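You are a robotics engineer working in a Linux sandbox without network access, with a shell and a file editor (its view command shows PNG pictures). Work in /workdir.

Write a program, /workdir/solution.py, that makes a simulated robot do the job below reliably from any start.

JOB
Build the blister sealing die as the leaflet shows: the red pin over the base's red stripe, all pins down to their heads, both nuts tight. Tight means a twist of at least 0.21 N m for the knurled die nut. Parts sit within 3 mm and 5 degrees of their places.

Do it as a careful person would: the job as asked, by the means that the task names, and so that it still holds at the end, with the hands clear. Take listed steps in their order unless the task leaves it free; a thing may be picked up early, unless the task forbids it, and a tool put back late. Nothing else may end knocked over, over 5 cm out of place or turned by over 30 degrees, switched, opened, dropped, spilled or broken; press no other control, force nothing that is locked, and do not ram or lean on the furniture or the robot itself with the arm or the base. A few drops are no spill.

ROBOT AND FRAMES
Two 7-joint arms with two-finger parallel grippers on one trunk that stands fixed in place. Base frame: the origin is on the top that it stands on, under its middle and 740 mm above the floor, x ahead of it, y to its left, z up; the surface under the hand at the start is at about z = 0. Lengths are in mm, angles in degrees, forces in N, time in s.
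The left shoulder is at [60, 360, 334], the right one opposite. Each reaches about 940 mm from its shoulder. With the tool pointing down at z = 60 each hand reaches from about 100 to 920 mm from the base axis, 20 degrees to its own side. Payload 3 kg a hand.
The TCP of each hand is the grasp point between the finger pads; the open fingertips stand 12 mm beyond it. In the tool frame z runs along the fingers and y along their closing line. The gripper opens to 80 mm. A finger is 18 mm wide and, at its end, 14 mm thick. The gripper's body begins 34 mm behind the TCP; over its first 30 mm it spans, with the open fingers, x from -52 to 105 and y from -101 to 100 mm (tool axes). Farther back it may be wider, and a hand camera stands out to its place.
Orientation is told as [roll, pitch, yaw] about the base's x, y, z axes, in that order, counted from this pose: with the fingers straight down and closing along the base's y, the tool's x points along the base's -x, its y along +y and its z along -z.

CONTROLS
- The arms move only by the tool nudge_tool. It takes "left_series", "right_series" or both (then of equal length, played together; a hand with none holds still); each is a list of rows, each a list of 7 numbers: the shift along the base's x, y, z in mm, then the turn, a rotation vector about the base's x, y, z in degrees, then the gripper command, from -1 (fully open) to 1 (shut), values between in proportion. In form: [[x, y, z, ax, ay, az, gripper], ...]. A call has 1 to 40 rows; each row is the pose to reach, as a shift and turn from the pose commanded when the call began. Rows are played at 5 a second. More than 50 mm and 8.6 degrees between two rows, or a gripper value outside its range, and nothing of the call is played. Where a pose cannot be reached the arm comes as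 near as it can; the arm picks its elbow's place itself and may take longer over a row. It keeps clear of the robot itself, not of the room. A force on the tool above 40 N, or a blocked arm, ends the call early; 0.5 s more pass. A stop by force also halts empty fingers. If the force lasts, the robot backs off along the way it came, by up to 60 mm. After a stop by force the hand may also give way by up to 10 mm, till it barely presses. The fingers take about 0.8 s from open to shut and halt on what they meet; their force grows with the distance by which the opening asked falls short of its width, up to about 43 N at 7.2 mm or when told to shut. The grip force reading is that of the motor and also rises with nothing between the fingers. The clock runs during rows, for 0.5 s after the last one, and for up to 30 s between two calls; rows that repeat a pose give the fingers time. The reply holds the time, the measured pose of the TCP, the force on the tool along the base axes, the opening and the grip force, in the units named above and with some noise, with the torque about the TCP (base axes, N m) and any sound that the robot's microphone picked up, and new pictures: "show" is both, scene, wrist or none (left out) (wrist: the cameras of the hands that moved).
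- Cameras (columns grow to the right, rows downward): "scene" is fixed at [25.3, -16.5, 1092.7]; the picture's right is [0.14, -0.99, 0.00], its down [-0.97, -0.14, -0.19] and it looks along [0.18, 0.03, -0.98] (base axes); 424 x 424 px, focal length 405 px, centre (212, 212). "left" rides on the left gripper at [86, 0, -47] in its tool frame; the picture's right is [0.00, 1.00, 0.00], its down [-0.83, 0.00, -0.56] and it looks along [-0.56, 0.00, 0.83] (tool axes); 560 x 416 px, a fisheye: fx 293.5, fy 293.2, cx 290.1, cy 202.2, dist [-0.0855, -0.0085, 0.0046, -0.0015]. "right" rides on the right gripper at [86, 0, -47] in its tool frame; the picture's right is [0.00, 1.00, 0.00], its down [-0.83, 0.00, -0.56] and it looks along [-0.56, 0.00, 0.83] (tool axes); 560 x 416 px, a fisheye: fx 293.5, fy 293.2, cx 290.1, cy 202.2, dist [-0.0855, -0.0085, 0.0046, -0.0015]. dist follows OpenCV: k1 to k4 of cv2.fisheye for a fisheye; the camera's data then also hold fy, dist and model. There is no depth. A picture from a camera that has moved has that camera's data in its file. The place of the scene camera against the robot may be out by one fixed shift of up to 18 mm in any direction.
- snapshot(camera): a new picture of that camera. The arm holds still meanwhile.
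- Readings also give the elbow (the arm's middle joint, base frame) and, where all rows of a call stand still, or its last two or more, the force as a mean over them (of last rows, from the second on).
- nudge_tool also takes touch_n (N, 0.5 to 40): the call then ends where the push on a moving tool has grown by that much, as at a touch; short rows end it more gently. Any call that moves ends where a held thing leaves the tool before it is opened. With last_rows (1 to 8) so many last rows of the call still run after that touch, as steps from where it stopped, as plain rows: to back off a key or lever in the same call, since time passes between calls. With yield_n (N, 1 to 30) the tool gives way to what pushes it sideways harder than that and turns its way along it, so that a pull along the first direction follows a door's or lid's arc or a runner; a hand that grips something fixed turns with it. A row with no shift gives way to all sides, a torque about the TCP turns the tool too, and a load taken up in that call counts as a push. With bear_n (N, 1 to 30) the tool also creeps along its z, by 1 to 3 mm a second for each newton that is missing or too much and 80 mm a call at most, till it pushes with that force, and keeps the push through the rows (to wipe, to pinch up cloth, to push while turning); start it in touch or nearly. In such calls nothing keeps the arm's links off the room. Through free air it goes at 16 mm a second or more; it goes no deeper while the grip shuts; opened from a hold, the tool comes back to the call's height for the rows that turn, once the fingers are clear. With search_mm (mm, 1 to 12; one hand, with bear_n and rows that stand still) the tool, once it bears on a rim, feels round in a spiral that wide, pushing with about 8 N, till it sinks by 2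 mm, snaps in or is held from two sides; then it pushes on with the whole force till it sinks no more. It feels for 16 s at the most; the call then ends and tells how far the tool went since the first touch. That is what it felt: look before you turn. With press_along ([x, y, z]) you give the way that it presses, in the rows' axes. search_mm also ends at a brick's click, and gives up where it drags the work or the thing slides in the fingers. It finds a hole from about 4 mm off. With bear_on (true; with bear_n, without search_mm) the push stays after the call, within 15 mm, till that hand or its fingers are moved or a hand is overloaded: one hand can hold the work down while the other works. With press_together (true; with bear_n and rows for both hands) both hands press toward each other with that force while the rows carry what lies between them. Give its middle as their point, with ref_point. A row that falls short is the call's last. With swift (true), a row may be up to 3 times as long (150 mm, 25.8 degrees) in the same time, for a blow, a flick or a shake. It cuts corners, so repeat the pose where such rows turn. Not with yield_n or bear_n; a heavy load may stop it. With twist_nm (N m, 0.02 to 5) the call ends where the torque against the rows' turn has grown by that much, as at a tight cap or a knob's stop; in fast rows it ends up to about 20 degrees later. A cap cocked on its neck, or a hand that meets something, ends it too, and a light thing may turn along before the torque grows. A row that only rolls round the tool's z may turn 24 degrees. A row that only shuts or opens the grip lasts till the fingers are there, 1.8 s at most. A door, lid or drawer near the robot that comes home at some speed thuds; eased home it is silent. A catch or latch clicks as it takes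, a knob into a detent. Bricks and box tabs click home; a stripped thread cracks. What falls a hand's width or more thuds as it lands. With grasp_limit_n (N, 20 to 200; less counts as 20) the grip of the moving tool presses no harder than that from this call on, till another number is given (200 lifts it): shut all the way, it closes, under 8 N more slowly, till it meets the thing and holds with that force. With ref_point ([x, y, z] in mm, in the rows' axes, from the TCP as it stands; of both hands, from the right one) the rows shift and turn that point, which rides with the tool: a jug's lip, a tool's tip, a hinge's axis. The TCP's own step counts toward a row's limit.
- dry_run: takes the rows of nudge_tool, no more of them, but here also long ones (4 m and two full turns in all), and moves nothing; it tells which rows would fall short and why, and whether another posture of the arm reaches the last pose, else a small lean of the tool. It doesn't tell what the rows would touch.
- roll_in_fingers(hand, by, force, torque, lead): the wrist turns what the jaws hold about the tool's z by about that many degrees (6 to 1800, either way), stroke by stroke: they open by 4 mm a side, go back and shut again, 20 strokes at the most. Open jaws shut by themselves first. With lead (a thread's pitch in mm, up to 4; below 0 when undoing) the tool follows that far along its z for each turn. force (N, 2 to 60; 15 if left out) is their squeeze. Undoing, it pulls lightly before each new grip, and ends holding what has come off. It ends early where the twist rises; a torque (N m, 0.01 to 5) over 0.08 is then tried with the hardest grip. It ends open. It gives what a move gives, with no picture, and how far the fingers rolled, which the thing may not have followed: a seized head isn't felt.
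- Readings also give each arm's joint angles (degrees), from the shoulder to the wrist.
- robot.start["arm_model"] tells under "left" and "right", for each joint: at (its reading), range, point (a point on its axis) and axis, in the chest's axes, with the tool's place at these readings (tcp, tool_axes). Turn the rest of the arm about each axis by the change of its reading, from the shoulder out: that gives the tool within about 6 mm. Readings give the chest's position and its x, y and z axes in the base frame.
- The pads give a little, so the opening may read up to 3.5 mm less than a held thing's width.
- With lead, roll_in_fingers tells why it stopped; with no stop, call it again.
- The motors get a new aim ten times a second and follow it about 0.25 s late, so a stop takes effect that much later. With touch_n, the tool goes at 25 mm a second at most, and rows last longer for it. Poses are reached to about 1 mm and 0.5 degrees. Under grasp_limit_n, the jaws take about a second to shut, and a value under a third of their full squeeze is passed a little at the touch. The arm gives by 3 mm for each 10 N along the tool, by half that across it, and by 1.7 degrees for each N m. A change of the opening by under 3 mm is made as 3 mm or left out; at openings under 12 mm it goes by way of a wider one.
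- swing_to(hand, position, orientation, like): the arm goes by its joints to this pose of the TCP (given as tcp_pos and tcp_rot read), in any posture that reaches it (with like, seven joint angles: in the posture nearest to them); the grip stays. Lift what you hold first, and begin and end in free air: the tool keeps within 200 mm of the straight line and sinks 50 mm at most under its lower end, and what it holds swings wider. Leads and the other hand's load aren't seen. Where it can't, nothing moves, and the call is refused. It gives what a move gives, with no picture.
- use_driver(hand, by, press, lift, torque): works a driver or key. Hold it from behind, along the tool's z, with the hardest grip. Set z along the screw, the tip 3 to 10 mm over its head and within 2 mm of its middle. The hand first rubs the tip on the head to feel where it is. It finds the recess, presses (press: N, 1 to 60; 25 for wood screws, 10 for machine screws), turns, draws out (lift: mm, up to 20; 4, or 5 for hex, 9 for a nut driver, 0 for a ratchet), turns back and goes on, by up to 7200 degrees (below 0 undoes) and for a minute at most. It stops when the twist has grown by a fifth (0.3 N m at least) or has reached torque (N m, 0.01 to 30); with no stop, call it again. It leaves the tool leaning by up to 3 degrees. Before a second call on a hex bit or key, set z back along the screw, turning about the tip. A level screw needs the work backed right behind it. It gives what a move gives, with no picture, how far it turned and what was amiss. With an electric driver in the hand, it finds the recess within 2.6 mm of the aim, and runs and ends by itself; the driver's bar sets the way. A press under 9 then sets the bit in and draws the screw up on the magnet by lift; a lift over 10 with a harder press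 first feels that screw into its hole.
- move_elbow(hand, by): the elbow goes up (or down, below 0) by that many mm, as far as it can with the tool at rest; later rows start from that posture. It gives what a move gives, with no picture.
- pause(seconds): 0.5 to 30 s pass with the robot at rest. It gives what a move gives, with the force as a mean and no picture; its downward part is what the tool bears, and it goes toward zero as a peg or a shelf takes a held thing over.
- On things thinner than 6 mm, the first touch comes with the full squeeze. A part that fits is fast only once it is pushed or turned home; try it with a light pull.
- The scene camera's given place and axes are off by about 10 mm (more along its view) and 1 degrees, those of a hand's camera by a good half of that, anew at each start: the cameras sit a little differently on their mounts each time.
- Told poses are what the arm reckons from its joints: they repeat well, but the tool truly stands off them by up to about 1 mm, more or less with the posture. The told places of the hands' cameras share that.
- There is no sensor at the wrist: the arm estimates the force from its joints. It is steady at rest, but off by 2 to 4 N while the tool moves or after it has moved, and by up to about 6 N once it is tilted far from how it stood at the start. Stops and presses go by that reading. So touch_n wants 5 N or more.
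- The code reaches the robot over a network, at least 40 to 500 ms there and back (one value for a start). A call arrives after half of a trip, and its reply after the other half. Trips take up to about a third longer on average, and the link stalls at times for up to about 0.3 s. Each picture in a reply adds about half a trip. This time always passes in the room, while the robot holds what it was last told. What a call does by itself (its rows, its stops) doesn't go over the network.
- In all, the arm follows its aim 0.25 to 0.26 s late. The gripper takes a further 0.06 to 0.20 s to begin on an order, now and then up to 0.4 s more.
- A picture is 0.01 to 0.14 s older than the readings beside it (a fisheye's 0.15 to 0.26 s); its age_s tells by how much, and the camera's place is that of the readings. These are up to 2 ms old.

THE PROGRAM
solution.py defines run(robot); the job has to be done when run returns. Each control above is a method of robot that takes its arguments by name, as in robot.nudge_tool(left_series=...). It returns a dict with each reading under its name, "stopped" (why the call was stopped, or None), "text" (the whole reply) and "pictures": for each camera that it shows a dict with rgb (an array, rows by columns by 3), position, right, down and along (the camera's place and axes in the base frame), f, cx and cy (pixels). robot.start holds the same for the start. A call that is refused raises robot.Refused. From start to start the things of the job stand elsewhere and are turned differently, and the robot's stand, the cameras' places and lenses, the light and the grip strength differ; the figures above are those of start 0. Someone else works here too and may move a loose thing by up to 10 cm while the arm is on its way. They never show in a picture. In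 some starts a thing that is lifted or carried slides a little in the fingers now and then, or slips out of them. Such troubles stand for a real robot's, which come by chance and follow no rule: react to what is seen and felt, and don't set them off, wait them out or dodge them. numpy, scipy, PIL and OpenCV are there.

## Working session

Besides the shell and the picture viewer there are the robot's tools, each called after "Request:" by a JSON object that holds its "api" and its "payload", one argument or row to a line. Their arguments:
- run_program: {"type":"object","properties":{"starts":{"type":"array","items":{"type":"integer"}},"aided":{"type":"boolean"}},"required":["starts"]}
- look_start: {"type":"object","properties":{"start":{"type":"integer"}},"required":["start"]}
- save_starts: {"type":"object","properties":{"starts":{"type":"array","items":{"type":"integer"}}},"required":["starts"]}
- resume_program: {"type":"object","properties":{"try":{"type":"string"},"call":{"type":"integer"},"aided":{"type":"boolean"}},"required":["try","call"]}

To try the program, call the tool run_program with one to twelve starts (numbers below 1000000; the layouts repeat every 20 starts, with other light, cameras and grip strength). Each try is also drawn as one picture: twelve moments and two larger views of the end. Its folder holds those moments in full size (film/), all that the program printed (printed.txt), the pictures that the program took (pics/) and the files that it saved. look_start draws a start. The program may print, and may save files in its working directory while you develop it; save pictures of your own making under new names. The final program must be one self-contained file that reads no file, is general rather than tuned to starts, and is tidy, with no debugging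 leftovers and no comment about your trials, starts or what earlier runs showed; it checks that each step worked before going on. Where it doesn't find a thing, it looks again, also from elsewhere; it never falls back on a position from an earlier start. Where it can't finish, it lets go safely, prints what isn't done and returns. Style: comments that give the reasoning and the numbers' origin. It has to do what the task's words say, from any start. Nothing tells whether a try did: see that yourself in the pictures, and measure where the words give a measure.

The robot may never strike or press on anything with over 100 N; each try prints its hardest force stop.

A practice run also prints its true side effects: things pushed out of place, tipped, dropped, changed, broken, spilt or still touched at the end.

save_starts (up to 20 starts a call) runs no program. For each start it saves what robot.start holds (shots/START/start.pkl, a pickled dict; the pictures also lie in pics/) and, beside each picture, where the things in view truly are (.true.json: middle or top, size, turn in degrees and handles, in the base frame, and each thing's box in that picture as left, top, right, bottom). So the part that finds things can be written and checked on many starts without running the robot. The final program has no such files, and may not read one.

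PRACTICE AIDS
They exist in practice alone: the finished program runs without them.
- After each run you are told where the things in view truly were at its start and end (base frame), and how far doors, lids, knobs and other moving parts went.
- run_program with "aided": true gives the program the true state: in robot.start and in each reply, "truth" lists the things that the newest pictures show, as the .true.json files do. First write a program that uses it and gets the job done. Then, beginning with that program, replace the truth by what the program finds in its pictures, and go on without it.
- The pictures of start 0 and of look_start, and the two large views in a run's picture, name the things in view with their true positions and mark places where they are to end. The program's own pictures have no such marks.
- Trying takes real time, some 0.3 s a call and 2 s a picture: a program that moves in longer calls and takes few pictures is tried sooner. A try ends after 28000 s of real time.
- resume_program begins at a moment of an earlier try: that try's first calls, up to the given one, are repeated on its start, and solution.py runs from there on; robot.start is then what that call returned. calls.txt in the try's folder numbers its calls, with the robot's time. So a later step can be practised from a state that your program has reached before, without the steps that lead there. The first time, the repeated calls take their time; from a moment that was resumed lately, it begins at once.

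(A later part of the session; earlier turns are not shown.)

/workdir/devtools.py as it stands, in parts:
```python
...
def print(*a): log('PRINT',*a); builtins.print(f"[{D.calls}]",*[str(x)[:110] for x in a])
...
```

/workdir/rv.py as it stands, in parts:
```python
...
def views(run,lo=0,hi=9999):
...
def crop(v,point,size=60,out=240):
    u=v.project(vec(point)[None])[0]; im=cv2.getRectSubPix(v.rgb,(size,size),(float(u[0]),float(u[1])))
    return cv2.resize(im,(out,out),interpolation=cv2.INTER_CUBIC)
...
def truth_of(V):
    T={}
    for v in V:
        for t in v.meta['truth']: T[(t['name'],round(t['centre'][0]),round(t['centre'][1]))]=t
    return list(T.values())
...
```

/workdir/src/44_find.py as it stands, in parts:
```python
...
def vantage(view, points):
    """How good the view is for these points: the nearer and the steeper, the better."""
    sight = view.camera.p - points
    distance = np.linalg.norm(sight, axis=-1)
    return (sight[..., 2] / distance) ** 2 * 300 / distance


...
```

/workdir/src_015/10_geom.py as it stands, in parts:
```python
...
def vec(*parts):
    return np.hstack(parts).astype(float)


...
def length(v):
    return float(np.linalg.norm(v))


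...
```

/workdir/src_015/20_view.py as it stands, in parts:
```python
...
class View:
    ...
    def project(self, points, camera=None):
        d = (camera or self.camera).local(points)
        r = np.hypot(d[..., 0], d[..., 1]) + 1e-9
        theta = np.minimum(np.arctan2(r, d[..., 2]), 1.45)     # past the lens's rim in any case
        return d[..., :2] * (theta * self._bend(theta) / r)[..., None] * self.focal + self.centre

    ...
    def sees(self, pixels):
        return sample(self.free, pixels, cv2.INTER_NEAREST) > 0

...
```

```bash
cd /workdir && sed -n 291,540p src/70_job.py; cat devtools.py; cat mk.sh lg.sh
```

```text
            hand.prepare(thing.kind.span(grasp.held) + 2 * PLAY)
            views = []
            for pose in (hand.overview(grasp.pose, self.airspace(thing)), grasp.pose.raised(HOVER)):
                self.travel(hand, pose)
                views.append(hand.look())
            if is_turned(thing):
                floor = Heights([other for other in self.things() if not is_turned(other)])
                score, pose = fit_turned(views, thing.kind, floor, thing.middle, 14, 1.0, [thing.pose])
            else:
                score, pose = fit_plate(views, thing.kind, thing.pose)
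            # A poor fit at the same place a second time is more likely a part in poor light than none.
            if score < (0.33 if near_any(thing, self.doubts) else 0.45):
                hand.shunned.append((grasp.pose, 1))
                break
            thing.pose = pose
        self.loose.remove(thing)
        self.doubts.append(thing)
        raise Trouble(f"the {thing.kind.name} is not where it was seen", thing.middle)

    def pick(self, thing, grasp):
        hand, kind = grasp.hand, thing.kind
        span, up = kind.span(grasp.held), along_pads(grasp.pose.R)
        hand.prepare(span + 2 * PLAY)
        hand.go(grasp.pose.shifted(HOVER * up))
        hand.go(grasp.pose.shifted(32 * up), step=15)
        blocked = hand.feel(-32 * up, 7, step=4) > 2
        if not blocked:     # the thread jerks a nut into line as it takes it, so a nut is held lightly
            hand.set_opening(0, squeeze=20 if kind is DIE_NUT else 200)
        # The pads give, so the opening reads up to 2 mm under the part's width.
        if blocked or abs(hand.opening - (span - 0.8)) > 2.5:
            hand.shunned.append((grasp.pose, 1))
            self.let_go(hand, span)
            raise Trouble(f"the {kind.name} was not gripped", thing.middle)
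        self.loose.remove(thing)
        self.mishap = None
        hand.load, hand.held = thing, centred(kind, as_held(thing, hand.pose))
        hand.go(hand.aim.raised(20), step=7)

    def let_go(self, hand, span):
        hand.load = None
        hand.set_opening(span + 2 * PLAY)
        hand.move(hand.aim.shifted(20 * along_pads(hand.aim.R)), step=7)
        hand.move(hand.aim.raised(HOVER - 20))

    # ---- putting it in its place

    def carry(self, hand, seats):
        """Carry the load over one of the seats, see how it sits in the fingers, and aim it."""
        kind = hand.load.kind
        for _ in range(4):
            plan = Placer(self.things()).best_plan([Grasp(0, hand, None, hand.held)], seats)
            if not plan:
                break
            _, seat, placing = plan
            self.travel(hand, (placing.part @ hand.held.inverse()).raised(seat.depth + 20))
            before, hand.held = hand.held, fit_held(hand.look(), kind, hand.held)
            if within(before, hand.held, 5, 6):
                return seat, placing
        raise Trouble(f"the {kind.name} sits badly in the fingers")

    def lower(self, hand, seat, placing):
        """Feel the load down onto the seat; True if it got there."""
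        seated = placing.part @ hand.held.inverse()
        end, rim = seated.p[2] + max(placing.short, seat.fall), seated.p[2] + seat.depth
        hand.go(seated.raised(seat.depth + 12))
        hand.go(seated.raised(seat.depth + 5), step=4)
        if seat.threaded:
            return self.start_thread(hand, rim)
        if not seat.on_base:
            return hand.feel_to(end - 1, 6, step=2) < seated.p[2] + seat.slack + 3
        if hand.feel_to(max(rim - 8, end), 6, step=2) > rim - 5:
            hand.play([hand.aim] * 3, bear_n=4, search_mm=5, press_along=[0, 0, -1])
            if hand.pose.p[2] > rim - 5:
                return False
        # From below, this takes the push off again: the loose plates would rock under it and spring back.
        if hand.feel_to(end, 8, step=3) > end + 2:      # a tight fit wants a firmer push
            hand.feel_to(end, 20, step=2)
        return hand.pose.p[2] < seated.p[2] + seat.slack + 2

    def start_thread(self, hand, rim):
        """Turn the nut on under a light push; True if it then holds against a light pull."""
        if hand.feel_to(rim - 7, 6, step=1.5) > rim - 1:
            hand.play([hand.aim] * 3, bear_n=5, search_mm=4)
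        axis = hand.pose.apply(hand.held.p)
        hand.play([turned_about(hand.aim, axis, share * FIRST_STROKE) for share in np.linspace(0.05, 1, 20)], bear_n=3)
        before = hand.pose.p[2]
        return hand.feel_to(before + 6, 7, step=1) < before + 3.5

    def place(self, hand, seats):
        """Put the load on one of the seats and let go; gives that seat."""
        thing = hand.load
        for _ in range(4):
            seat, placing = self.carry(hand, seats)
            if self.lower(hand, seat, placing):
                thing.pose = placing.part
                self.let_go(hand, thing.kind.span(hand.held))
                self.loose.insert(0, thing)
                return seat
            hand.shunned.append((placing.part @ hand.held.inverse(), 0.7))
            hand.go(hand.aim.raised(seat.depth + 15), step=10)
        raise Trouble(f"the {thing.kind.name} would not go on")

    def install(self, thing, direct):
        """Fit the thing to an open seat of its kind, or bring it to a place from where that can be done."""
        grasp, seat = self.approach(thing, direct)
        hand = grasp.hand
        self.pick(thing, grasp)
        self.place(hand, [seat])
        if seat.on_base:
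            _, height = self.seen_on(seat, hand, [hand.look()])
            self.loose.remove(thing)
            if seat.threaded or height < 2.5:       # a nut has passed its pull test
                self.built[seat] = thing
                return
            _, hanging = self.review(hand)
            if seat not in self.built and not hanging:
                raise Trouble(f"the {thing.kind.name} did not stay on its seat", thing.middle)

    def hemmed_in(self):
        """The small parts so near the die that they could hardly be taken once the plates are on."""
        stack = Thing(GASKET, self.fixtures[BLUE_BASE].pose.raised(STACK))
        return [thing for thing in self.loose if is_turned(thing) and self.gap_to_die(thing) < 25
                and all(grasp.cost > 2.5 for grasp in self.all_grasps(thing, self.things(but=thing) + [stack]))]

    def fit_next(self, kind):
        """Fit a part of this kind; where none can be got at, clear a neighbour away."""
        parts = [thing for thing in self.loose if thing.kind is kind]
        if not parts:
            raise Trouble(f"no loose {kind.name} is in sight")
        early = self.hemmed_in() if kind is CAVITY_PLATE else []
        neighbours = [thing for thing in self.loose if is_turned(thing) and thing not in parts and
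                      any(length(thing.middle - part.middle) < length(kind.shape.half) + 20 for part in parts)]
        for thing in early + parts + neighbours:
            with contextlib.suppress(Stuck):
                return self.install(thing, direct=thing in parts)
        self.doubts += parts
        self.forget_shunned()       # from another posture, the arms may get there after all
        raise Trouble(f"no way was found to take a {kind.name}", parts[0].middle)

    # ---- the nuts

    def fingers_round_nut(self, seat):
        """Set the open fingers of the better placed hand round the nut, along the stud: (hand, nut's height)."""
        nut = self.built[seat]

        def upright(hand):
            stud = seat.home(hand).p
            return Pose(vec(stud[:2], nut.pose.p[2] + DIE_NUT.hold + 1),
                        tool(bearing(stud - hand.shoulder) + hand.sign * Hand.MID_TWIST))

        hand = self.handiest(lambda hand: hand.strain(upright(hand)))
        self.travel(hand, upright(hand).raised(HOVER))
        seen = self.seen_on(seat, hand, [hand.look()])[0] or self.seen_on(seat, hand, self.views_of_die(hand, hand.base))[0]
        if not seen:
            del self.built[seat]
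            raise Trouble("the nut is not on its stud", nut.middle)
        nut.pose = seen.pose
        hand.prepare(DIE_NUT.width + 2 * PLAY)
        self.travel(hand, upright(hand).raised(22))
        if hand.feel(-22 * UP, 7, step=4) > 3:
            self.let_go(hand, DIE_NUT.width)
            raise Trouble("the fingers did not get round the nut")
        return hand, nut.pose.p[2] - seat.home(hand).p[2]

    def takes_twist(self, hand):
        """Turn the nut on in small steps; True once the fingers slip round it.

        The torque reading scatters by 0.1 N m, too much to tell 0.21. Fingers that squeeze with 30 N slip only
        at 0.4 N m or more, without stripping the thread, and the knurls then work them 0.6 mm apart and back."""
        hand.set_opening(0, squeeze=30)
        narrowest = hand.opening
        if narrowest < DIE_NUT.width - 4:
            return False
        for _ in range(14):
            hand.move(turned_about(hand.aim, hand.aim.p, -4))
            narrowest = min(narrowest, hand.opening)
            if hand.opening > narrowest + 0.35:
                return True
        return False

    def tighten(self, seat):
        """Run the nut down its 8 mm in goes of 2 mm; the fingers may creep up it, so each go starts with a look."""
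        for go in range(12):
            hand, height = self.fingers_round_nut(seat)
            # A picture tells the height to 1 mm as a rule; after six goes, a poorer one must do.
            if height < (1.5 if go < 6 else 4) and self.takes_twist(hand):
                self.tight.add(seat)
            else:
                hand.roll(by=2 / PITCH * 360, force=15, torque=0.3, lead=PITCH)
            self.let_go(hand, DIE_NUT.width)
            if seat in self.tight:
                return
        raise Trouble("the nut did not come tight")

    # ---- all of it

    def next_action(self):
        """Do the next thing that the leaflet asks for; False when all is done and has been looked over."""
        if self.active and abs(self.active.joints[2]) > 60:     # the elbow has wandered off to one side
            self.park()
        if self.open_seats():
            self.fit_next(self.open_seats()[0].kind)
        elif self.slack_nuts():
            self.tighten(self.slack_nuts()[0])
        else:
            self.review(self.active or self.hands[0])
            return bool(self.open_seats())
        return True

    def build(self):
        progress, setbacks, troubled = 0, 0, False
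        while setbacks < SETBACKS:
            try:
                if troubled:
                    self.recover()
                troubled = False
                if not self.next_action():
                    return
            except Trouble as trouble:
                print(trouble)
                troubled = True
                self.mishap = trouble.place if self.mishap is None else self.mishap
            setbacks += 1
            if len(self.built) + len(self.tight) > progress:
                progress, setbacks = len(self.built) + len(self.tight), 0
                self.forget_shunned()

    def leave(self):
        """Set down what may still be held, park, and tell what is left undone."""
        with contextlib.suppress(Trouble, self.robot.Refused):
            self.unload()
            self.park()
        undone = [f"a {seat.kind.name} is not fitted" for seat in self.open_seats()]
        undone += ["a nut is not tight" for _ in self.slack_nuts()]
        print("Not done: " + "; ".join(undone) if undone else "The die is built and both nuts are tight.")


def run(robot):
    job = Job(robot)
    try:
        job.set_up()
        job.build()
    except (Trouble, robot.Refused) as trouble:
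        print(trouble)
    job.leave()


# ======================= dev logging =======================
import pickle, builtins, time, traceback, resource, random
LOG=open("log.txt","w"); META=open("views.pkl","wb")
np.set_printoptions(suppress=True,linewidth=220,precision=1)
class D: calls=0; t=0.0; truth=[]; job=None; fuse=None; drops=0; rng=None; dry=0
def log(*a): builtins.print(f"[{D.calls} {D.t:.0f}s]",*a,file=LOG,flush=True)
def print(*a): log('PRINT',*a); builtins.print(f"[{D.calls}]",*[str(x)[:110] for x in a])
def ps(p):
    if p is None: return 'None'
    return f"{p.p} tilt {p.tilt:.1f}"+(f" az {bearing(p.axis):.0f}" if p.tilt>3 else '')+f" yaw {bearing(p.R[:,0]):.1f}"
def tp(p):
    r=Rotation.from_matrix(p.R@TOOL_DOWN).as_euler('xyz',degrees=True); return f"{p.p} rpy {r}"
def tru(kind,near):
    n={'brass pin':'brass','red pin':'red stop'}.get(kind.name,kind.name.split()[0])
    c=[t for t in D.truth if n in t['name']]
    if not c: return 'truth -'
    t=min(c,key=lambda t:length(vec(t['centre'])-near))
    c=vec(t['centre']); 
    if kind.shape is PLATE: c[2]-=kind.band[0]/-2*-1
    return f"truth {c} tilt {t.get('tilt')} yaw {t['yaw']} ERR {near-c}"
class Spy:
    def __init__(s,r): s.r=r; s.start=r.start; s.Refused=r.Refused
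    def __getattr__(s,n):
        f=getattr(s.r,n)
        def g(**k):
            h=k.get('hand') or ('left' if 'left_series' in k else 'right'); hand=D.job and D.job.active
            if n=='nudge_tool' and D.fuse is not None and hand and hand.load:
                rows=k[h+'_series']; cut=int(D.fuse/0.2); D.fuse-=0.2*len(rows)+0.5
                if 'touch_n' in k or 'bear_n' in k: D.fuse=None
                elif cut<len(rows)+1:
                    cut=max(min(cut,len(rows)),0); rows=(rows+[rows[-1]]*4)[:cut+3]
                    rows=[r[:6]+[1-(hand.opening+9)/40 if i>=cut else r[6]] for i,r in enumerate(rows)]
                    f(**{h+'_series':rows},show='none'); D.calls+=1; D.fuse=None; D.drops+=1
                    log('FORCED DROP',hand.load.kind.name); k={h+'_series':[[0,0,0,0,0,0,1]],'show':'none'}
            r=f(**k); D.calls+=1; D.t=r.get('time',D.t)
            if n=='snapshot': D.truth=r.get('truth',[])
            if n=='dry_run':
                if 'every row' not in r['text']: log('  dry',r['text'][:170])
            elif n not in('pause','snapshot'):
                o={a:b for a,b in k.items() if a not in('show','left_series','right_series','hand','like','position','orientation')}
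                x=' | '.join(l for l in r['text'].split('\n') if not l.startswith(('left_','right_','chest','time','stopped','truth')) and 'joints allow' not in l)[:200]
                log('    ',n[:5],h[0],len(k.get(h+'_series',[])),o or '',vec(r[h+'_tcp_pos']),vec(r[h+'_tcp_rot']),'F',vec(r[h+'_wrist_force']),'Tz',r[h+'_ft_torque'][2],'w',r[h+'_grip_width'],'q',','.join(str(round(q)) for q in r[h+'_joint angles']),('STOP '+r['stopped'][:95]) if r['stopped'] else '',x)
            return r
        return g
_look=Hand.look
def look(h):
    v=_look(h); v.call=D.calls
    pickle.dump(dict(call=D.calls,hand=h.side,p=h.pose.p,R=h.pose.R,width=h.opening,mount=h.mount_error,truth=D.truth,who=[f.name for f in traceback.extract_stack()[-7:-1]],
        load=h.load and (h.load.kind.name,h.held.p,h.held.R)),META); META.flush()
    return v
Hand.look=look
def after(owner,name,show):
    f=getattr(owner,name) if owner else globals()[name]
    def g(*a,**k):
        t=time.process_time(); r=f(*a,**k); s=show(r,*a)
        if s: log(name,s,f'cpu {time.process_time()-t:.1f}')
        return r
    setattr(owner,name,g) if owner else globals().__setitem__(name,g)
def mid(k,p): return p.apply(k.shape.middle)
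after(None,'calibrate',lambda r,*a:f"mount {r[0]} base {ps(r[1])} q {r[2]:.2f} from {a[1].p}")
after(None,'find_plate',lambda r,v,k,h:f"{k.name} {ps(r)} {r and tru(k,mid(k,r))}")
after(None,'fit_plate',lambda r,v,k,g:len(v)==2 and f"{k.name} {r[0]:.2f} {ps(r[1])} {tru(k,mid(k,r[1]))}")
after(None,'fit_turned',lambda r,v,k,f,c,rad,*a:rad<15 and f"{k.name} {r[0]:.2f} {ps(r[1])} {tru(k,mid(k,r[1]))}")
after(None,'find_turned',lambda r,p,k,*a:f"{k.name} "+' '.join(f"{s:.2f}@{t.middle.round().astype(int)}/{t.pose.tilt:.0f}" for s,t in r[:6]))
after(None,'fit_held',lambda r,v,k,h:f"{k.name} change {r.p-h.p} {apart(r,h)[1]:.1f}deg; world {ps(v.tool@r)} {tru(k,mid(k,v.tool@r))}")
after(None,'fit_seated',lambda r,v,k,s,d:f"{k.name} n={len(v)} {r[0]:.2f} off {r[1].p-s.p} tilt {r[1].tilt:.1f} {tru(k,mid(k,r[1]))}")
after(Job,'take_stock',lambda r,j,*a:'\n      '+'\n      '.join(f"{t.kind.name} {ps(t.pose)}" for t in [*j.fixtures.values(),*j.loose])+'\n     ')
after(Job,'within_reach',lambda r,j,t,g,s,p:r and f"PLAN {t.kind.name} at {ps(t.pose)} -> {g.hand.side} cost {g.cost:.1f}+{p.cost:.1f} grasp {tp(g.pose)} place {tp(p.part@g.held.inverse())} short {p.short:.1f} {'' if s.on_base else 'REST'}")
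after(Job,'lower',lambda r,j,h,s,p:f"{s.kind.name} ok={r} over seat {(h.pose@h.held).p-p.part.p}")
after(Job,'takes_twist',lambda r,*a:f"{r}")
NAMED={n:v for n,v in globals().items() if isinstance(v,(Kind,Slab,Turned))}
class Dump(pickle.Pickler):
    def persistent_id(s,o):
        if isinstance(o,Spy): return 'robot'
        if isinstance(o,itertools.cycle): return 'cycle'
        if isinstance(o,(Kind,Slab,Turned)): return next(n for n,v in NAMED.items() if v is o)
        if isinstance(o,type) and o in (Pose,Thing,Seat,Hand,Job): return 'class '+o.__name__
def load_job(path,robot):
    class Load(pickle.Unpickler):
        def persistent_load(s,n): return robot if n=='robot' else itertools.cycle(SURVEY_SHIFTS) if n=='cycle' else globals()[n.split()[-1]]
    return Load(open(path,'rb')).load()
def dumping(name):
    f=getattr(Job,name)
    def g(j,*a,**k):
        D.job=j
        with open(f"state_{name}_{D.calls}.pkl",'wb') as o: Dump(o).dump(j)
        log('STATE',name); return f(j,*a,**k)
    setattr(Job,name,g)
dumping('recover'); dumping('next_action')
class Enough(Exception): pass
_next=Job.next_action
def next_action(j):
    if RESUME and len(RESUME)>3 and len(j.built)+len(j.tight)>=RESUME[3]: raise Enough
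    return _next(j)
Job.next_action=next_action
_pick=Job.pick
def pick(j,thing,grasp):
    D.fuse=D.rng.uniform(0.6,5.5) if D.rng.random()<DROP_P.get(thing.kind.name,DROP_P.get('all',0)) and D.drops<MAX_DROPS else None
    return _pick(j,thing,grasp)
Job.pick=pick
if not TIGHTEN: Job.tighten=lambda j,seat:j.tight.add(seat)
SETBACKS=DEV_SETBACKS
_run=run
def run(robot):
    D.rng=random.Random(SEED+int(sum(robot.start['left_tcp_pos'])*10))
    try:
        if not RESUME: return _run(Spy(robot))
        D.job=job=load_job(f"/workdir/runs/{RESUME[0]}/state_{RESUME[1]}_{RESUME[2]}.pkl",Spy(robot))
        try:
            if RESUME[1]=='recover': job.recover()
            job.build()
        except Trouble as t: print(t)
        except Enough: pass
        job.leave()
    except Exception: log(traceback.format_exc()); raise
    finally: log('END cpu',round(time.process_time()),'MB',resource.getrusage(resource.RUSAGE_SELF).ru_maxrss//1000)
#!/bin/sh
cd /workdir; cat src/*.py devconf.py devtools.py > solution.py; python -m pyflakes solution.py 2>/dev/null | head; python -c "import ast;ast.parse(open('/workdir/solution.py').read())"; cat devconf.py
#!/bin/sh
# lg.sh run from to : compact log between call numbers
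awk -v a=$2 -v b=$3 'match($0,/^\[[0-9]+/){n=substr($0,2,RLENGTH-1)+0} n>=a&&n<=b' runs/$1/log.txt | sed -E 's/stopped in row/row/; s/the force on the tool//; s/ stops so far.*//; s/ cpu [0-9.]+//; s/\((left|right) hand\)://; s/changed by as much.*/touch/; s/ Tz [-0-9.]+//; s/ q [-0-9,]+//; s/nudge //; s/ [0-9]+s\]/]/; s/ +/ /g; s/\[ /[/g; s/; the commanded.*//; s/head pan, tilt.*//' | cut -c1-${4:-200}
```

```bash
cd /workdir && for s in 0 4 14; do echo "=== $s"; grep -E "PRINT|FORCED|PLAN|END" runs/019_start$s/log.txt | sed -E 's/ cpu [0-9.]+//; s/ +/ /g; s/\[ /[/g' | cut -c1-190; done
```

```text
=== 0
[76 105s] within_reach PLAN spacer at [433.2 -209.2 4.5] tilt 0.0 yaw 0.0 -> left cost 0.0+0.0 grasp [433.2 -209.2 30.5] rpy [0. 0. -105.] place [299.1 -97.5 38. ] rpy [0. 0. -105.] short 0.
[83 129s] within_reach PLAN spacer at [433.3 -210.9 4. ] tilt 0.0 yaw 0.0 -> left cost -0.6+0.0 grasp [433.3 -210.9 30. ] rpy [0. 0. -105.] place [299.1 -97.5 38. ] rpy [0. 0. -105.] short 0
[107 166s] within_reach PLAN spacer at [424.2 -258.5 4.7] tilt 0.0 yaw 0.0 -> right cost 0.3+0.0 grasp [424.2 -258.5 30.7] rpy [0. 0. 60.] place [299.5 138.8 38.2] rpy [0. 0. 105.1] short 0.
[114 175s] within_reach PLAN spacer at [424. -258.8 4.5] tilt 0.0 yaw 0.0 -> right cost -0.6+0.0 grasp [424. -258.8 30.5] rpy [0. 0. 60.] place [299.5 138.8 38.2] rpy [0. 0. 105.1] short 0.0
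[121 183s] FORCED DROP spacer
[122 188s] PRINT the spacer slipped out of the fingers
[187 286s] within_reach PLAN spacer at [366.6 -16.2 12.3] tilt 88.0 az 11 yaw -58.5 -> right cost 3.1+3.9 grasp [380.4 -13.6 19.3] rpy [0. 45. -169.3] place [294.5 134.7 25.9] rpy [-0. -47. 
[196 299s] within_reach PLAN spacer at [365.6 -17.5 12.3] tilt 92.6 az 13 yaw -114.6 -> right cost 2.3+2.0 grasp [379.2 -14.4 19.3] rpy [0. 45. -167.3] place [293.8 133.8 26.5] rpy [0. -42.4
[203 308s] FORCED DROP spacer
[204 313s] PRINT the spacer slipped out of the fingers
[270 420s] within_reach PLAN spacer at [194.4 122. 12.3] tilt 88.5 az 154 yaw 60.7 -> right cost 4.8+3.0 grasp [188.2 125.1 19.3] rpy [0. 45. -26.4] place [306. 136.7 33. ] rpy [-0. -46.5 16
[279 435s] within_reach PLAN spacer at [195.2 122.4 13.4] tilt 92.5 az 154 yaw 67.7 -> right cost 3.7+1.8 grasp [186.3 126.8 19.3] rpy [-0. 45. -26.4] place [305.1 135.7 30.5] rpy [-0. -42.5
[286 443s] FORCED DROP spacer
[287 449s] PRINT the spacer slipped out of the fingers
[352 551s] within_reach PLAN spacer at [341.6 65.8 24.3] tilt 91.6 az -2 yaw 116.5 -> right cost 4.1+1.8 grasp [355.6 65.3 29.4] rpy [0. -40. 177.8] place [294. 139.1 26. ] rpy [0. 51.6 177.
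[361 563s] within_reach PLAN spacer at [341.5 65.2 23.5] tilt 91.6 az -2 yaw 137.5 -> right cost 3.3+1.8 grasp [355.5 64.8 29.4] rpy [0. -40. 178.2] place [293.2 139. 26. ] rpy [-0. 51.6 178
[368 571s] FORCED DROP spacer
[369 575s] PRINT the spacer slipped out of the fingers
[430 652s] within_reach PLAN spacer at [382.9 111.2 11.5] tilt 89.8 az 13 yaw -76.2 -> left cost 1.8+0.1 grasp [396.5 114.4 13.6] rpy [0.2 0. -76.9] place [142. -50. 13.1] rpy [-0. -1.5 -45.
[438 691s] within_reach PLAN spacer at [382.6 111.3 11.9] tilt 89.7 az 13 yaw -75.2 -> left cost 1.2+0.2 grasp [396.2 114.5 13.7] rpy [0.3 0. -76.6] place [141.9 -49.9 12.7] rpy [-0. -3.2 -4
[444 718s] FORCED DROP spacer
[445 721s] PRINT the spacer slipped out of the fingers
[505 795s] within_reach PLAN red pin at [381.7 75.5 5.3] tilt 88.6 az 36 yaw -53.1 -> right cost 3.0+0.8 grasp [400.3 80.4 14.5] rpy [-1.4 0. 125.9] place [553.4 -39.7 15.2] rpy [0. 4.1 -45.
[514 836s] within_reach PLAN red pin at [381.6 75.6 6.9] tilt 88.4 az 35 yaw -54.3 -> right cost 2.4+0.8 grasp [400.4 80.1 14.6] rpy [-1.6 0. 124.7] place [553.3 -39.5 13.7] rpy [-0. 3.9 -45
[532 881s] within_reach PLAN spacer at [379.8 110. 12.1] tilt 93.0 az 11 yaw -126.8 -> right cost 3.1+1.8 grasp [393.5 112.6 19.3] rpy [0. 45. -169.4] place [306.1 134.6 26.6] rpy [-0. -42. 
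[543 899s] within_reach PLAN spacer at [379.7 109. 12.7] tilt 94.9 az 14 yaw 163.9 -> right cost 1.4+2.1 grasp [393.3 112.4 20.1] rpy [0. -30. 14.] place [290.9 138.4 26.9] rpy [0. 55.1 -177
[553 914s] within_reach PLAN spacer at [380.4 109.7 11.5] tilt 89.7 az 14 yaw 100.8 -> right cost 3.8+2.3 grasp [390.1 112.1 19.3] rpy [0. 45. -166.2] place [305.6 134. 30.1] rpy [-0. -45.3 
[563 930s] within_reach PLAN spacer at [380.5 109.1 14.2] tilt 91.9 az 15 yaw -77.7 -> right cost 2.6+2.2 grasp [394. 112.7 19.3] rpy [0. 45. -164.8] place [304.2 135.8 26.4] rpy [0. -43.1 1
[570 938s] FORCED DROP spacer
[571 942s] PRINT the spacer slipped out of the fingers
[632 1017s] within_reach PLAN spacer at [400.8 -178. 10.6] tilt 76.5 az -8 yaw -10.3 -> left cost 3.4+1.9 grasp [414.2 -179.8 21.1] rpy [0. -30. 172.5] place [293.2 135. 27.6] rpy [0. 46.5 -
[641 1049s] PRINT the spacer is not where it was seen
[645 1064s] PRINT Not done: a spacer is not fitted; a cavity plate is not fitted; a gasket is not fitted; a brass pin is not fitted; a brass pin is not fitted; a brass pin is not fitted; a r
[645 1064s] END MB 282
=== 4
[77 110s] within_reach PLAN spacer at [404.7 -211. 4.6] tilt 0.0 yaw 0.0 -> left cost 0.0+0.0 grasp [404.7 -211. 30.6] rpy [0. 0. -105.] place [298.9 -97.2 38.4] rpy [0. 0. -105.1] short 0.0
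[84 132s] within_reach PLAN spacer at [404.4 -210.7 5. ] tilt 0.0 yaw 0.0 -> left cost -0.6+0.0 grasp [404.4 -210.7 31. ] rpy [0. 0. -105.] place [298.9 -97.2 38.4] rpy [0. 0. -105.1] short 
[104 158s] within_reach PLAN spacer at [405.8 -260.7 5.1] tilt 0.0 yaw 0.0 -> left cost 0.0+0.3 grasp [405.8 -260.7 31.1] rpy [0. 0. -105.] place [299.2 138.8 38.4] rpy [0. 0. -90.1] short 0
[112 166s] within_reach PLAN spacer at [405.4 -261.3 4.5] tilt 0.0 yaw 0.0 -> left cost -0.6+0.3 grasp [405.4 -261.3 30.5] rpy [0. 0. -105.] place [299.2 138.8 38.4] rpy [0. 0. -90.1] short 
[136 203s] within_reach PLAN cavity plate at [279.3 355.2 27.2] tilt 0.6 yaw -90.0 -> right cost 0.5+0.0 grasp [316.8 355.2 28. ] rpy [-0.5 -5. 90. ] place [337.1 21.2 51.2] rpy [-0. -5.3 90
[146 220s] within_reach PLAN cavity plate at [279.5 355.3 27. ] tilt 0.5 yaw -89.9 -> right cost -0.4+0.0 grasp [317. 355.4 27.6] rpy [-0.1 -5. 90.1] place [337.1 21.3 51.2] rpy [0. -4.5 90.
[170 263s] within_reach PLAN gasket at [280.4 -314.7 22.2] tilt 0.4 yaw -89.7 -> left cost 0.4+0.0 grasp [317.8 -314.5 28.5] rpy [0.4 0. -89.7] place [336.6 20.7 61.4] rpy [-0. 0. -90.1] sho
[180 278s] within_reach PLAN gasket at [279.6 -314.7 21.7] tilt 0.2 yaw -90.1 -> left cost -0.5+0.0 grasp [317.2 -314.8 27.6] rpy [-0.2 0. -90.1] place [336.6 20.7 61.4] rpy [0. 0.2 -90.1] s
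[187 289s] PRINT the gasket slipped out of the fingers
[251 394s] within_reach PLAN gasket at [275.8 -208.4 43.2] tilt 14.8 az -84 yaw -83.4 -> left cost 0.3+0.1 grasp [313. -203.5 49.2] rpy [0.2 -0. -83.4] place [336.6 22.8 60.8] rpy [-0. -14.8
[259 408s] within_reach PLAN gasket at [276.4 -208.3 43.5] tilt 14.8 az -83 yaw -83.5 -> left cost -0.6+0.1 grasp [313.6 -203.4 49.3] rpy [-0. 0. -83.5] place [336.6 22.8 60.8] rpy [-0. -14.
[279 432s] within_reach PLAN brass pin at [374.9 75.7 -0.1] tilt 0.0 yaw 0.0 -> left cost 0.3+0.0 grasp [374.9 75.7 33.4] rpy [0. 0. -180.] place [343. -19.3 70.9] rpy [0. 0. -105.1] short 0
[288 443s] within_reach PLAN brass pin at [375. 75.4 0.8] tilt 0.0 yaw 0.0 -> left cost -0.3+0.0 grasp [375. 75.4 34.3] rpy [0. 0. -180.] place [343. -19.3 70.9] rpy [0. 0. -105.1] short 0.0
[311 480s] within_reach PLAN brass pin at [248. 190. 0.6] tilt 0.0 yaw 0.0 -> right cost 0.3+0.0 grasp [248. 190. 34.1] rpy [0. 0. 120.] place [343.5 61.2 71.2] rpy [0. 0. 105.1] short 0.0 
[321 496s] within_reach PLAN brass pin at [248.6 189.5 1.3] tilt 0.0 yaw 0.0 -> right cost -0.6+0.0 grasp [248.6 189.5 34.8] rpy [0. 0. 120.] place [343.5 61.2 71.2] rpy [0. 0. 105.1] short 
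[341 520s] within_reach PLAN brass pin at [407. 2.1 -0.7] tilt 0.0 yaw 0.0 -> right cost 0.0+0.0 grasp [407. 2.1 32.8] rpy [0. 0. 150.] place [255.6 21.1 71.2] rpy [0. 0. 105.1] short 0.0 
[349 529s] within_reach PLAN brass pin at [407.1 2. 0.9] tilt 0.0 yaw 0.0 -> right cost -0.6+0.0 grasp [407.1 2. 34.4] rpy [0. 0. 150.] place [255.6 21.1 71.2] rpy [0. 0. 105.1] short 0.0 
[356 538s] FORCED DROP brass pin
[357 542s] PRINT the brass pin slipped out of the fingers
[418 623s] within_reach PLAN brass pin at [713.5 647. 4.3] tilt 83.6 az -1 yaw -0.9 -> left cost 0.2+0.3 grasp [739.6 646.7 15.1] rpy [0. -10. -0.7] place [533.5 -222.5 13.8] rpy [0. -3.6 -1
[426 667s] PRINT the brass pin is not where it was seen
[488 754s] PRINT no way was found to take a brass pin
[549 865s] PRINT no way was found to take a brass pin
[609 977s] PRINT no way was found to take a brass pin
[670 1093s] PRINT no way was found to take a brass pin
[732 1207s] PRINT no way was found to take a brass pin
[794 1316s] within_reach PLAN brass pin at [613.4 652.6 2.3] tilt 43.2 az -115 yaw -8.4 -> left cost 0.7+0.9 grasp [605.7 636.4 26.7] rpy [0. -20. 64.8] place [251.7 19.4 67.5] rpy [0. 23.2 
[802 1339s] PRINT the brass pin is not where it was seen
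[805 1346s] PRINT Not done: a brass pin is not fitted; a red pin is not fitted; a nut is not fitted; a nut is not fitted
[805 1346s] END MB 285
=== 14
[80 140s] within_reach PLAN spacer at [421.7 -334.5 4.5] tilt 0.0 yaw 0.0 -> right cost 0.4+0.0 grasp [421.7 -334.5 30.5] rpy [0. 0. 45.] place [299.7 -11.5 38.6] rpy [0. 0. 104.7] short 0.0
[87 148s] within_reach PLAN spacer at [421.1 -334.4 5. ] tilt 0.0 yaw 0.0 -> right cost -0.5+0.0 grasp [421.1 -334.4 31. ] rpy [0. 0. 45.] place [299.7 -11.5 38.6] rpy [0. 0. 104.7] short 0.
[109 184s] within_reach PLAN spacer at [424.7 -384.5 3.8] tilt 0.0 yaw 0.0 -> right cost 0.2+1.1 grasp [424.7 -384.5 29.8] rpy [0. 10. 60.] place [298.5 -247.5 38.6] rpy [0. 10. 29.7] short 
[119 198s] within_reach PLAN spacer at [424.4 -384.2 4.9] tilt 0.0 yaw 0.0 -> right cost -0.4+1.1 grasp [424.4 -384.2 30.9] rpy [0. 10. 60.] place [298.5 -247.5 38.6] rpy [0. 10. 29.7] short
[139 226s] within_reach PLAN cavity plate at [279.3 205.3 27.6] tilt 0.4 yaw -90.1 -> right cost 0.0+0.1 grasp [316.8 205.3 28.3] rpy [-0.4 0. 89.9] place [336.6 -129.7 51.1] rpy [-0. -0. 89
[148 238s] within_reach PLAN cavity plate at [279.2 205.3 26.8] tilt 0.3 yaw -90.2 -> right cost -0.6+0.1 grasp [316.7 205.2 27.1] rpy [0.2 0. 89.8] place [336.6 -129.6 51.1] rpy [-0. 0.1 89
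[172 298s] within_reach PLAN gasket at [278.6 -464.6 22.3] tilt 0.4 yaw -90.2 -> right cost 1.5+0.4 grasp [316.2 -464.7 28.1] rpy [0.3 -15. 89.7] place [336.6 -129.6 61.6] rpy [-0. -14.8 89.
[180 308s] within_reach PLAN gasket at [279.5 -464.8 21.9] tilt 0.2 yaw -90.2 -> right cost 0.6+0.4 grasp [317. -464.9 27.8] rpy [0.1 -15. 89.7] place [336.6 -129.6 61.6] rpy [-0. -14.9 89.7
[201 337s] within_reach PLAN brass pin at [235.7 35.2 0.4] tilt 0.0 yaw 0.0 -> right cost 0.0+0.0 grasp [235.7 35.2 33.9] rpy [0. 0. 105.] place [343.3 -89.7 71.1] rpy [0. 0. 89.7] short 0.0
[208 346s] within_reach PLAN brass pin at [236.1 34.3 1.2] tilt 0.0 yaw 0.0 -> right cost -0.6+0.0 grasp [236.1 34.3 34.7] rpy [0. 0. 105.] place [343.3 -89.7 71.1] rpy [0. 0. 89.7] short 0.
[228 371s] within_reach PLAN brass pin at [477.6 -97.6 0.4] tilt 0.0 yaw 0.0 -> right cost 0.1+0.2 grasp [477.6 -97.6 33.9] rpy [0. 0. 15.] place [342.9 -169.7 71.1] rpy [0. 0. 74.7] short 0
[235 380s] within_reach PLAN brass pin at [477. -96.4 0.7] tilt 0.0 yaw 0.0 -> right cost -0.5+0.2 grasp [477. -96.4 34.2] rpy [0. 0. 15.] place [342.9 -169.7 71.1] rpy [0. 0. 74.7] short 0.
[242 390s] FORCED DROP brass pin
[243 396s] PRINT the brass pin slipped out of the fingers
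[304 478s] within_reach PLAN brass pin at [492.1 200. 0.2] tilt 0.0 yaw 0.0 -> left cost 0.0+0.0 grasp [492.1 200. 33.7] rpy [0. 0. -60.] place [255.8 -129.3 71.7] rpy [0. 0. -120.1] short 0
[311 514s] within_reach PLAN brass pin at [492.1 200.5 1.5] tilt 0.0 yaw 0.0 -> left cost -0.6+0.0 grasp [492.1 200.5 35. ] rpy [0. 0. -60.] place [255.8 -129.3 71.7] rpy [0. 0. -120.1] shor
[330 542s] PRINT no way was found to take a brass pin
[394 660s] within_reach PLAN brass pin at [731.4 353.9 -0. ] tilt 0.0 yaw 0.0 -> left cost 0.0+0.0 grasp [731.4 353.9 33.5] rpy [0. 0. -45.] place [343.8 -169.4 71.7] rpy [0. 0. -105.1] shor
[401 685s] PRINT the brass pin is not where it was seen
[463 783s] within_reach PLAN brass pin at [389.8 -166.5 2.2] tilt 42.5 az -180 yaw 10.2 -> left cost 0.7+2.0 grasp [372.1 -166.6 26.9] rpy [0. -10. -179.7] place [345.1 -166.1 68.4] rpy [0. 
[471 812s] PRINT the brass pin is not where it was seen
[535 917s] within_reach PLAN brass pin at [327.9 111.4 1.2] tilt 38.0 az -143 yaw -5.1 -> left cost 0.3+0.5 grasp [315.1 101.6 31.3] rpy [0. 10. -142.8] place [344.7 -163.7 71.9] rpy [0. -28
[542 944s] PRINT the brass pin is not where it was seen
[605 1045s] within_reach PLAN brass pin at [733.6 464.4 -0.6] tilt 41.0 az -143 yaw -5.3 -> left cost 0.6+0.6 grasp [719.7 454.1 24.6] rpy [0. -20. 36.5] place [340.4 -170.6 68.6] rpy [-0. 2
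[613 1070s] PRINT the brass pin is not where it was seen
[676 1169s] within_reach PLAN brass pin at [578.3 496.3 6.3] tilt 91.1 az 10 yaw -82.7 -> left cost 6.7+2.7 grasp [604.2 500.8 17.3] rpy [0. 40. 9.9] place [348.1 -158.8 64.3] rpy [-0. -51.1
[684 1192s] PRINT the brass pin is not where it was seen
[746 1290s] PRINT no way was found to take a brass pin
[809 1414s] within_reach PLAN brass pin at [230.1 111.2 0.9] tilt 41.1 az -33 yaw 10.7 -> left cost 0.8+0.6 grasp [244.6 101.8 31.1] rpy [0. 10. -33.1] place [344.5 -162.6 72.3] rpy [0. -31.
[815 1432s] PRINT the brass pin is not where it was seen
[818 1442s] PRINT Not done: a brass pin is not fitted; a red pin is not fitted; a nut is not fitted; a nut is not fitted
[818 1442s] END MB 279
```

```bash
cd /workdir && cat rv.py | head -80; ls runs/019_start0 | head -40; df -h /workdir | tail -1
```

```text
# load the views of a run: views(run) -> list of View with .meta
from dev import *
import json,os
def views(run,lo=0,hi=9999):
    f=open(f'/workdir/runs/{run}/views.pkl','rb'); M=[]
    while True:
        try: M.append(pickle.load(f))
        except EOFError: break
    P=[p for p in sorted(glob.glob(f'/workdir/runs/{run}/pics/*.png')) if not os.path.basename(p).startswith('000')]
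    assert len(P)>=len(M),(len(P),len(M))
    out=[]
    for m,p in zip(M,P):
        if not lo<=m['call']<=hi: continue
        j=json.load(open(p[:-4]+'.json')); j['rgb']=np.array(Image.open(p).convert('RGB'))
        v=View(j,Pose(m['p'],m['R']),m['width'],m['mount']); v.meta=m; v.file=p; out.append(v)
    return out
def crop(v,point,size=60,out=240):
    u=v.project(vec(point)[None])[0]; im=cv2.getRectSubPix(v.rgb,(size,size),(float(u[0]),float(u[1])))
    return cv2.resize(im,(out,out),interpolation=cv2.INTER_CUBIC)
import re
def stock(run,call):
    """things of the last take_stock at or before this call (fixtures only), from the log"""
    txt=open(f'/workdir/runs/{run}/log.txt').read(); out={}
    for m in re.finditer(r'\[(\d+) \d+s\] take_stock \n((?:      .*\n)+)',txt):
        if int(m[1])>call and out: break
        for l in m[2].split('\n'):
            k={'leaflet':PAPER,'tray':GREY_TRAY,'rack':WHITE_RACK,'base':BLUE_BASE}.get(l.split('[')[0].strip())
            if k: out[k]=Thing(k,Pose(vec([float(x) for x in l.split('[')[1].split(']')[0].split()]),turn(UP,float(l.split('yaw')[1]))))
    T=list(out.values()); b=out[BLUE_BASE].pose
    for s in (-1,1): T.append(Thing(WOODEN_STAND,Pose([b.p[0]-20,b.p[1]+s*335,16],b.R)))
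    return T+[Thing(STEEL_STUD,b@Pose(vec(s,0))) for s in STUD_HOLES]
def truth_of(V):
    T={}
    for v in V:
        for t in v.meta['truth']: T[(t['name'],round(t['centre'][0]),round(t['centre'][1]))]=t
    return list(T.values())
def plates_of(T):
    return [Thing(CAVITY_PLATE if 'cav' in t['name'] else GASKET,Pose(vec(t['centre'][:2],t['centre'][2]+t['size'][2]/2),turn(UP,t['yaw']))) for t in T if 'cavity' in t['name'] or 'gasket' in t['name']]
calls.txt
film
film.png
log.txt
pics
printed.txt
solution.py
state_next_action_102.pkl
state_next_action_183.pkl
state_next_action_264.pkl
state_next_action_348.pkl
state_next_action_429.pkl
state_next_action_504.pkl
state_next_action_531.pkl
state_next_action_631.pkl
state_next_action_75.pkl
state_recover_122.pkl
state_recover_204.pkl
state_recover_287.pkl
state_recover_369.pkl
state_recover_445.pkl
state_recover_571.pkl
views.pkl
/dev/vda        252G  3.2G   78G   4% /
```

```bash
cd /workdir && cat dev.py && cat > sv.py <<'EOF'
# sv.py run lo hi x y z [size]: crops of views round a point
from rv import *
import sys
run,lo,hi=sys.argv[1],int(sys.argv[2]),int(sys.argv[3]); p=vec([float(x) for x in sys.argv[4:7]]); size=int(sys.argv[7]) if len(sys.argv)>7 else 100
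V=[v for v in views(run,lo,hi) if v.sees(v.project(p[None]))[0]]
V=sorted(V,key=lambda v:-vantage(v,p))[:8]
ims=[]
for v in V:
    im=crop(v,p,size,300); cv2.putText(im,str(v.meta['call']),(4,14),0,0.5,(255,255,0),1); ims.append(im)
while len(ims)%4: ims.append(np.zeros_like(ims[0]))
Image.fromarray(np.vstack([np.hstack(ims[i:i+4]) for i in range(0,len(ims),4)])).save('v/a.png')
for t in truth_of(V):
    if length(vec(t['centre'])-p)<80: print(t['name'],t['centre'],t.get('tilt'),t['yaw'],t['size'])
EOF
python sv.py 019_start4 357 418 291 23 18 110; grep -E "find_turned brass|take_stock" runs/019_start4/log.txt | cut -c1-200
```

```text
import glob,pickle,sys,time
from PIL import Image
for f in sorted(glob.glob('/workdir/src/*.py')): exec(compile(open(f).read(),f,'exec'))
np.set_printoptions(suppress=True,linewidth=200,precision=2)
DATA=sorted(glob.glob('/workdir/runs/00[78]_start*/data.pkl'),key=lambda s:int(s.split('start')[1].split('/')[0]))
def loadset(f):
    L=pickle.load(open(f,'rb'))
    for e in L: e['v']=View(e['pic'],Pose(e['pos'],tool(e['rot'][2],e['rot'][1],e['rot'][0])),e['width'],np.zeros(6))
    T={}
    for e in L:
        for t in e['truth']: T[(t['name'],round(t['centre'][0]/20),round(t['centre'][1]/20))]=t
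    return L,list(T.values())
def draw(v,items,scale=2,crop=None,mask=False):
    im=v.rgb.copy()
    if mask: im[v.free==0]//=2
    im=cv2.resize(im,None,fx=scale,fy=scale,interpolation=cv2.INTER_CUBIC)
    allp=[]
    for shape,pose in items:
        p,px,n=outline_in(v,shape,pose); allp.append(px)
        for u in px: cv2.circle(im,tuple(np.int32(((u+.5)*scale-.5)*8)),8,(255,0,255),-1,cv2.LINE_AA,3)
    if crop:
        c=np.vstack(allp); c=(c.mean(0) if len(c) else np.array([280,200]))*scale
        im=cv2.getRectSubPix(im,(crop,crop),(float(int(c[0])),float(int(c[1]))))
    return im
def grid(ims,cols,out='/workdir/v/a.png'):
    h=max(i.shape[0] for i in ims); w=max(i.shape[1] for i in ims); rows=(len(ims)+cols-1)//cols
    W=np.zeros((h*rows,w*cols,3),np.uint8)
    for k,i in enumerate(ims): W[k//cols*h:k//cols*h+i.shape[0],k%cols*w:k%cols*w+i.shape[1]]=np.clip(i,0,255)
    Image.fromarray(W).save(out)
def calset(f):
    L,T=loadset(f); pl=[t for t in T if 'cavity' in t['name']][0]; B={}
    P0=Pose([pl['centre'][0]+20,pl['centre'][1]-335,12],turn(UP,-90))
    for h in ('left','right'):
        V=[e['v'] for e in L if e['hand']==h and e['tag'] in('cal',)]
        x,B[h],q=calibrate(V,P0); B[h+'x']=x; B[h+'q']=q
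        for e in L:
            if e['hand']==h: e['v'].correct(x)
    B['true']=P0
    return L,T,B
def loadrun(f):
    L=pickle.load(open(f,'rb'))
    for e in L: e['v']=View(e['pic'],Pose(e['pos'],tool(e['rot'][2],e['rot'][1],e['rot'][0])),e['width'],e['mount'])
    return L
brown cavity plate [300.0, 21.0, 45.0] 0 -90.0 [270.0, 112.0, 10.0]
orange sealing gasket [300.0, 21.0, 53.0] 0 -90.0 [270.0, 112.0, 5.0]
brass guide pin [291.0, 23.0, 18.0] 90 -85.0 [12.0, 12.0, 36.0]
brass guide pin [344.0, 61.0, 55.0] 0 -45.0 [12.0, 12.0, 36.0]
brass guide pin [344.0, -19.0, 55.0] 0 -165.0 [12.0, 12.0, 36.0]
[76 110s] find_turned brass pin 0.75@[407   2  18]/0 0.67@[375  76  18]/0 0.63@[248 190  19]/0 0.45@[608 641  16]/44 0.39@[733 610  18]/180 0.31@[523 651   5]/92 cpu 2.8
[76 110s] take_stock 
[247 369s] find_turned brass pin 0.84@[407   2  17]/0 0.73@[248 190  19]/0 0.68@[375  76  18]/0 0.40@[730 550  18]/0 0.35@[711 646   6]/101 0.34@[646 654   6]/105 cpu 3.7
[247 369s] take_stock 
[417 623s] find_turned brass pin 0.46@[731 647   6]/84 0.38@[291  23  16]/82 0.33@[499 652  18]/180 0.33@[590 650   6]/96 0.25@[731 588  18]/0 0.25@[312 432   9]/92 cpu 2.8
[417 623s] take_stock 
[488 754s] find_turned brass pin 0.41@[290  22  17]/98 0.37@[598 651   5]/87 0.33@[731 618  18]/0 0.32@[622 650  14]/35 0.25@[ 312 -229    7]/100 0.25@[248 437   7]/86 cpu 2.7
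[488 754s] take_stock 
[549 865s] find_turned brass pin 0.38@[593 652  18]/180 0.36@[295  23  27]/45 0.29@[220 644  14]/42 0.28@[733 613  19]/180 0.28@[489 651  18]/0 0.27@[455 655   7]/100 cpu 2.8
[549 865s] take_stock 
[609 977s] find_turned brass pin 0.40@[535 652  18]/180 0.34@[292  22  19]/86 0.34@[714 647   5]/99 0.31@[267 650  14]/14 0.28@[730 552  18]/0 0.28@[645 654   7]/93 cpu 3.8
[609 977s] take_stock 
[670 1093s] find_turned brass pin 0.48@[719 647   6]/95 0.38@[295  23  27]/44 0.34@[593 650   6]/92 0.32@[499 653  18]/180 0.29@[730 587  18]/0 0.28@[312 432   9]/96 cpu 2.8
[670 1093s] take_stock 
[732 1207s] find_turned brass pin 0.37@[294  23  27]/44 0.34@[585 651   6]/84 0.27@[621 650  14]/35 0.26@[730 617  18]/0 0.24@[362  77  14]/29 0.24@[312 435  13]/94 cpu 2.5
[732 1207s] take_stock 
[793 1316s] find_turned brass pin 0.43@[608 641  15]/43 0.39@[295  23  27]/46 0.28@[454 655   7]/99 0.27@[732 610  18]/180 0.27@[493 653  18]/180 0.26@[311 437  11]/100 cpu 2.2
[793 1316s] take_stock 
```

View /workdir/v/a.png

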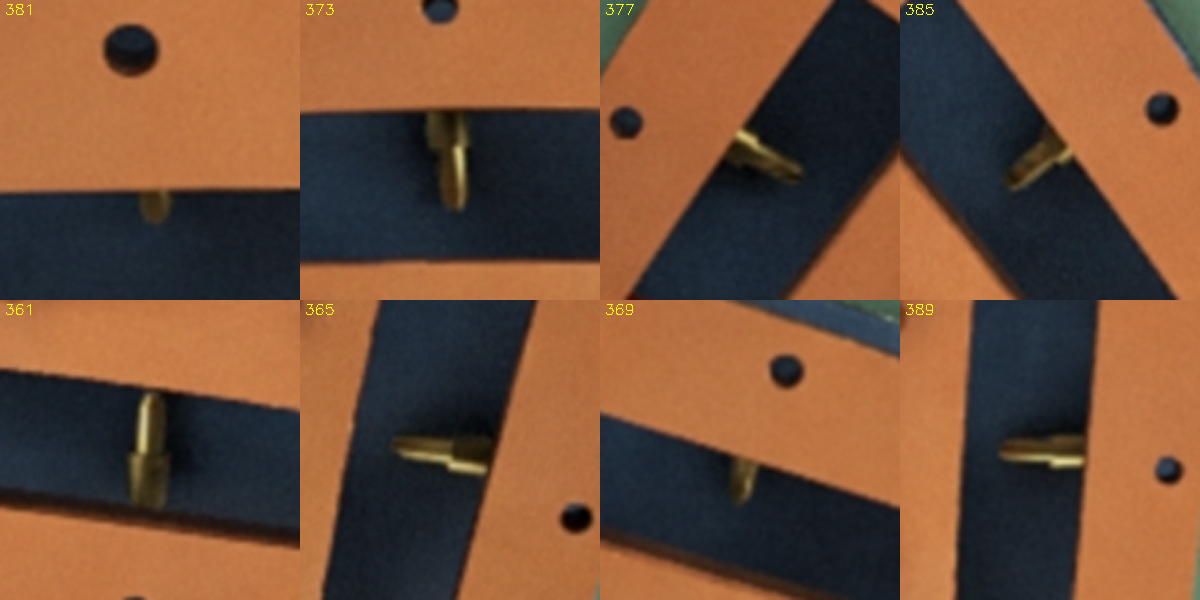

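```bash
cd /workdir && python sv.py 019_start14 243 480 372 -169 11 90; grep -E "find_turned brass|fit_turned" runs/019_start14/log.txt | sed -E 's/ +/ /g' | tail -14 | cut -c1-180
```

```text
brass guide pin [372.0, -169.0, 11.0] 112 102.0 [12.0, 12.0, 36.0]
[310 514s] fit_turned brass pin 0.88 [492.1 200.5 1.5] tilt 0.0 yaw 0.0 truth [492. 200. 18.] tilt 0 yaw 136.0 ERR [0.1 0.5 1.5] cpu 0.4
[393 660s] find_turned brass pin 0.50@[731 354 18]/0 0.34@[595 502 4]/88 0.34@[ 377 -167 15]/45 0.31@[721 482 15]/46 0.30@[556 499 5]/97 0.28@[240 284 16]/33 cpu 3.5
[401 685s] fit_turned brass pin 0.08 [728.9 367. 3.4] tilt 50.0 az -99 yaw -1.6 truth [343. -89. 55.] tilt 0 yaw -34.0 ERR [383.7 442.4 -40. ] cpu 0.3
[462 783s] find_turned brass pin 0.33@[ 378 -167 15]/42 0.31@[311 107 8]/98 0.29@[312 284 11]/70 0.28@[340 -93 73]/0 0.25@[253 107 8]/97 0.24@[250 284 13]/79 cpu 4.2
[471 812s] fit_turned brass pin 0.34 [ 353.3 -175.5 7.4] tilt 88.0 az 19 yaw -66.8 truth [ 372. -169. 11.] tilt 112 yaw 102.0 ERR [-1.7 -0.8 -3. ] cpu 0.3
[534 917s] find_turned brass pin 0.34@[ 378 -167 14]/44 0.29@[319 105 15]/38 0.26@[315 284 15]/46 0.26@[241 106 13]/43 0.26@[243 284 16]/41 0.23@[ 310 -554 16]/100 cpu 3.1
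[542 944s] fit_turned brass pin 0.18 [293.5 117.5 23.1] tilt 96.9 az -4 yaw 133.2 truth [343. -89. 55.] tilt 0 yaw -34.0 ERR [-31.7 205.3 -34.1] cpu 0.4
[604 1045s] find_turned brass pin 0.33@[ 379 -166 13]/40 0.27@[339 -92 74]/0 0.27@[724 457 13]/41 0.25@[311 285 12]/96 0.23@[311 116 19]/106 0.23@[241 107 12]/49 cpu 3.3
[613 1070s] fit_turned brass pin 0.13 [735.9 469.2 1. ] tilt 38.8 az -142 yaw -6.6 truth [343. -89. 55.] tilt 0 yaw -34.0 ERR [384. 551.2 -39.9] cpu 0.2
[675 1169s] find_turned brass pin 0.32@[596 499 6]/91 0.31@[ 378 -166 15]/41 0.30@[572 498 5]/90 0.27@[723 485 14]/40 0.25@[240 284 16]/34 0.25@[311 285 13]/101 cpu 2.2
[684 1192s] fit_turned brass pin 0.21 [594.9 504.1 -0.1] tilt 0.0 yaw 0.0 truth [343. -89. 55.] tilt 0 yaw -34.0 ERR [251.9 593.1 -37.1] cpu 0.2
[746 1290s] find_turned brass pin 0.31@[ 377 -166 16]/44 0.30@[311 106 8]/98 0.28@[340 -93 73]/0 0.25@[311 284 10]/76 0.25@[251 107 8]/97 0.24@[ 311 -385 5]/86 cpu 2.5
[808 1414s] find_turned brass pin 0.33@[ 378 -167 14]/45 0.29@[320 105 15]/34 0.27@[315 284 16]/42 0.26@[240 105 14]/41 0.23@[243 284 14]/45 0.22@[ 310 -385 8]/90 cpu 2.4
[815 1432s] fit_turned brass pin 0.17 [229.7 116.7 19.9] tilt 84.2 az 1 yaw 4.4 truth [343. -89. 55.] tilt 0 yaw -34.0 ERR [-95.4 205.9 -33.3] cpu 0.2
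```

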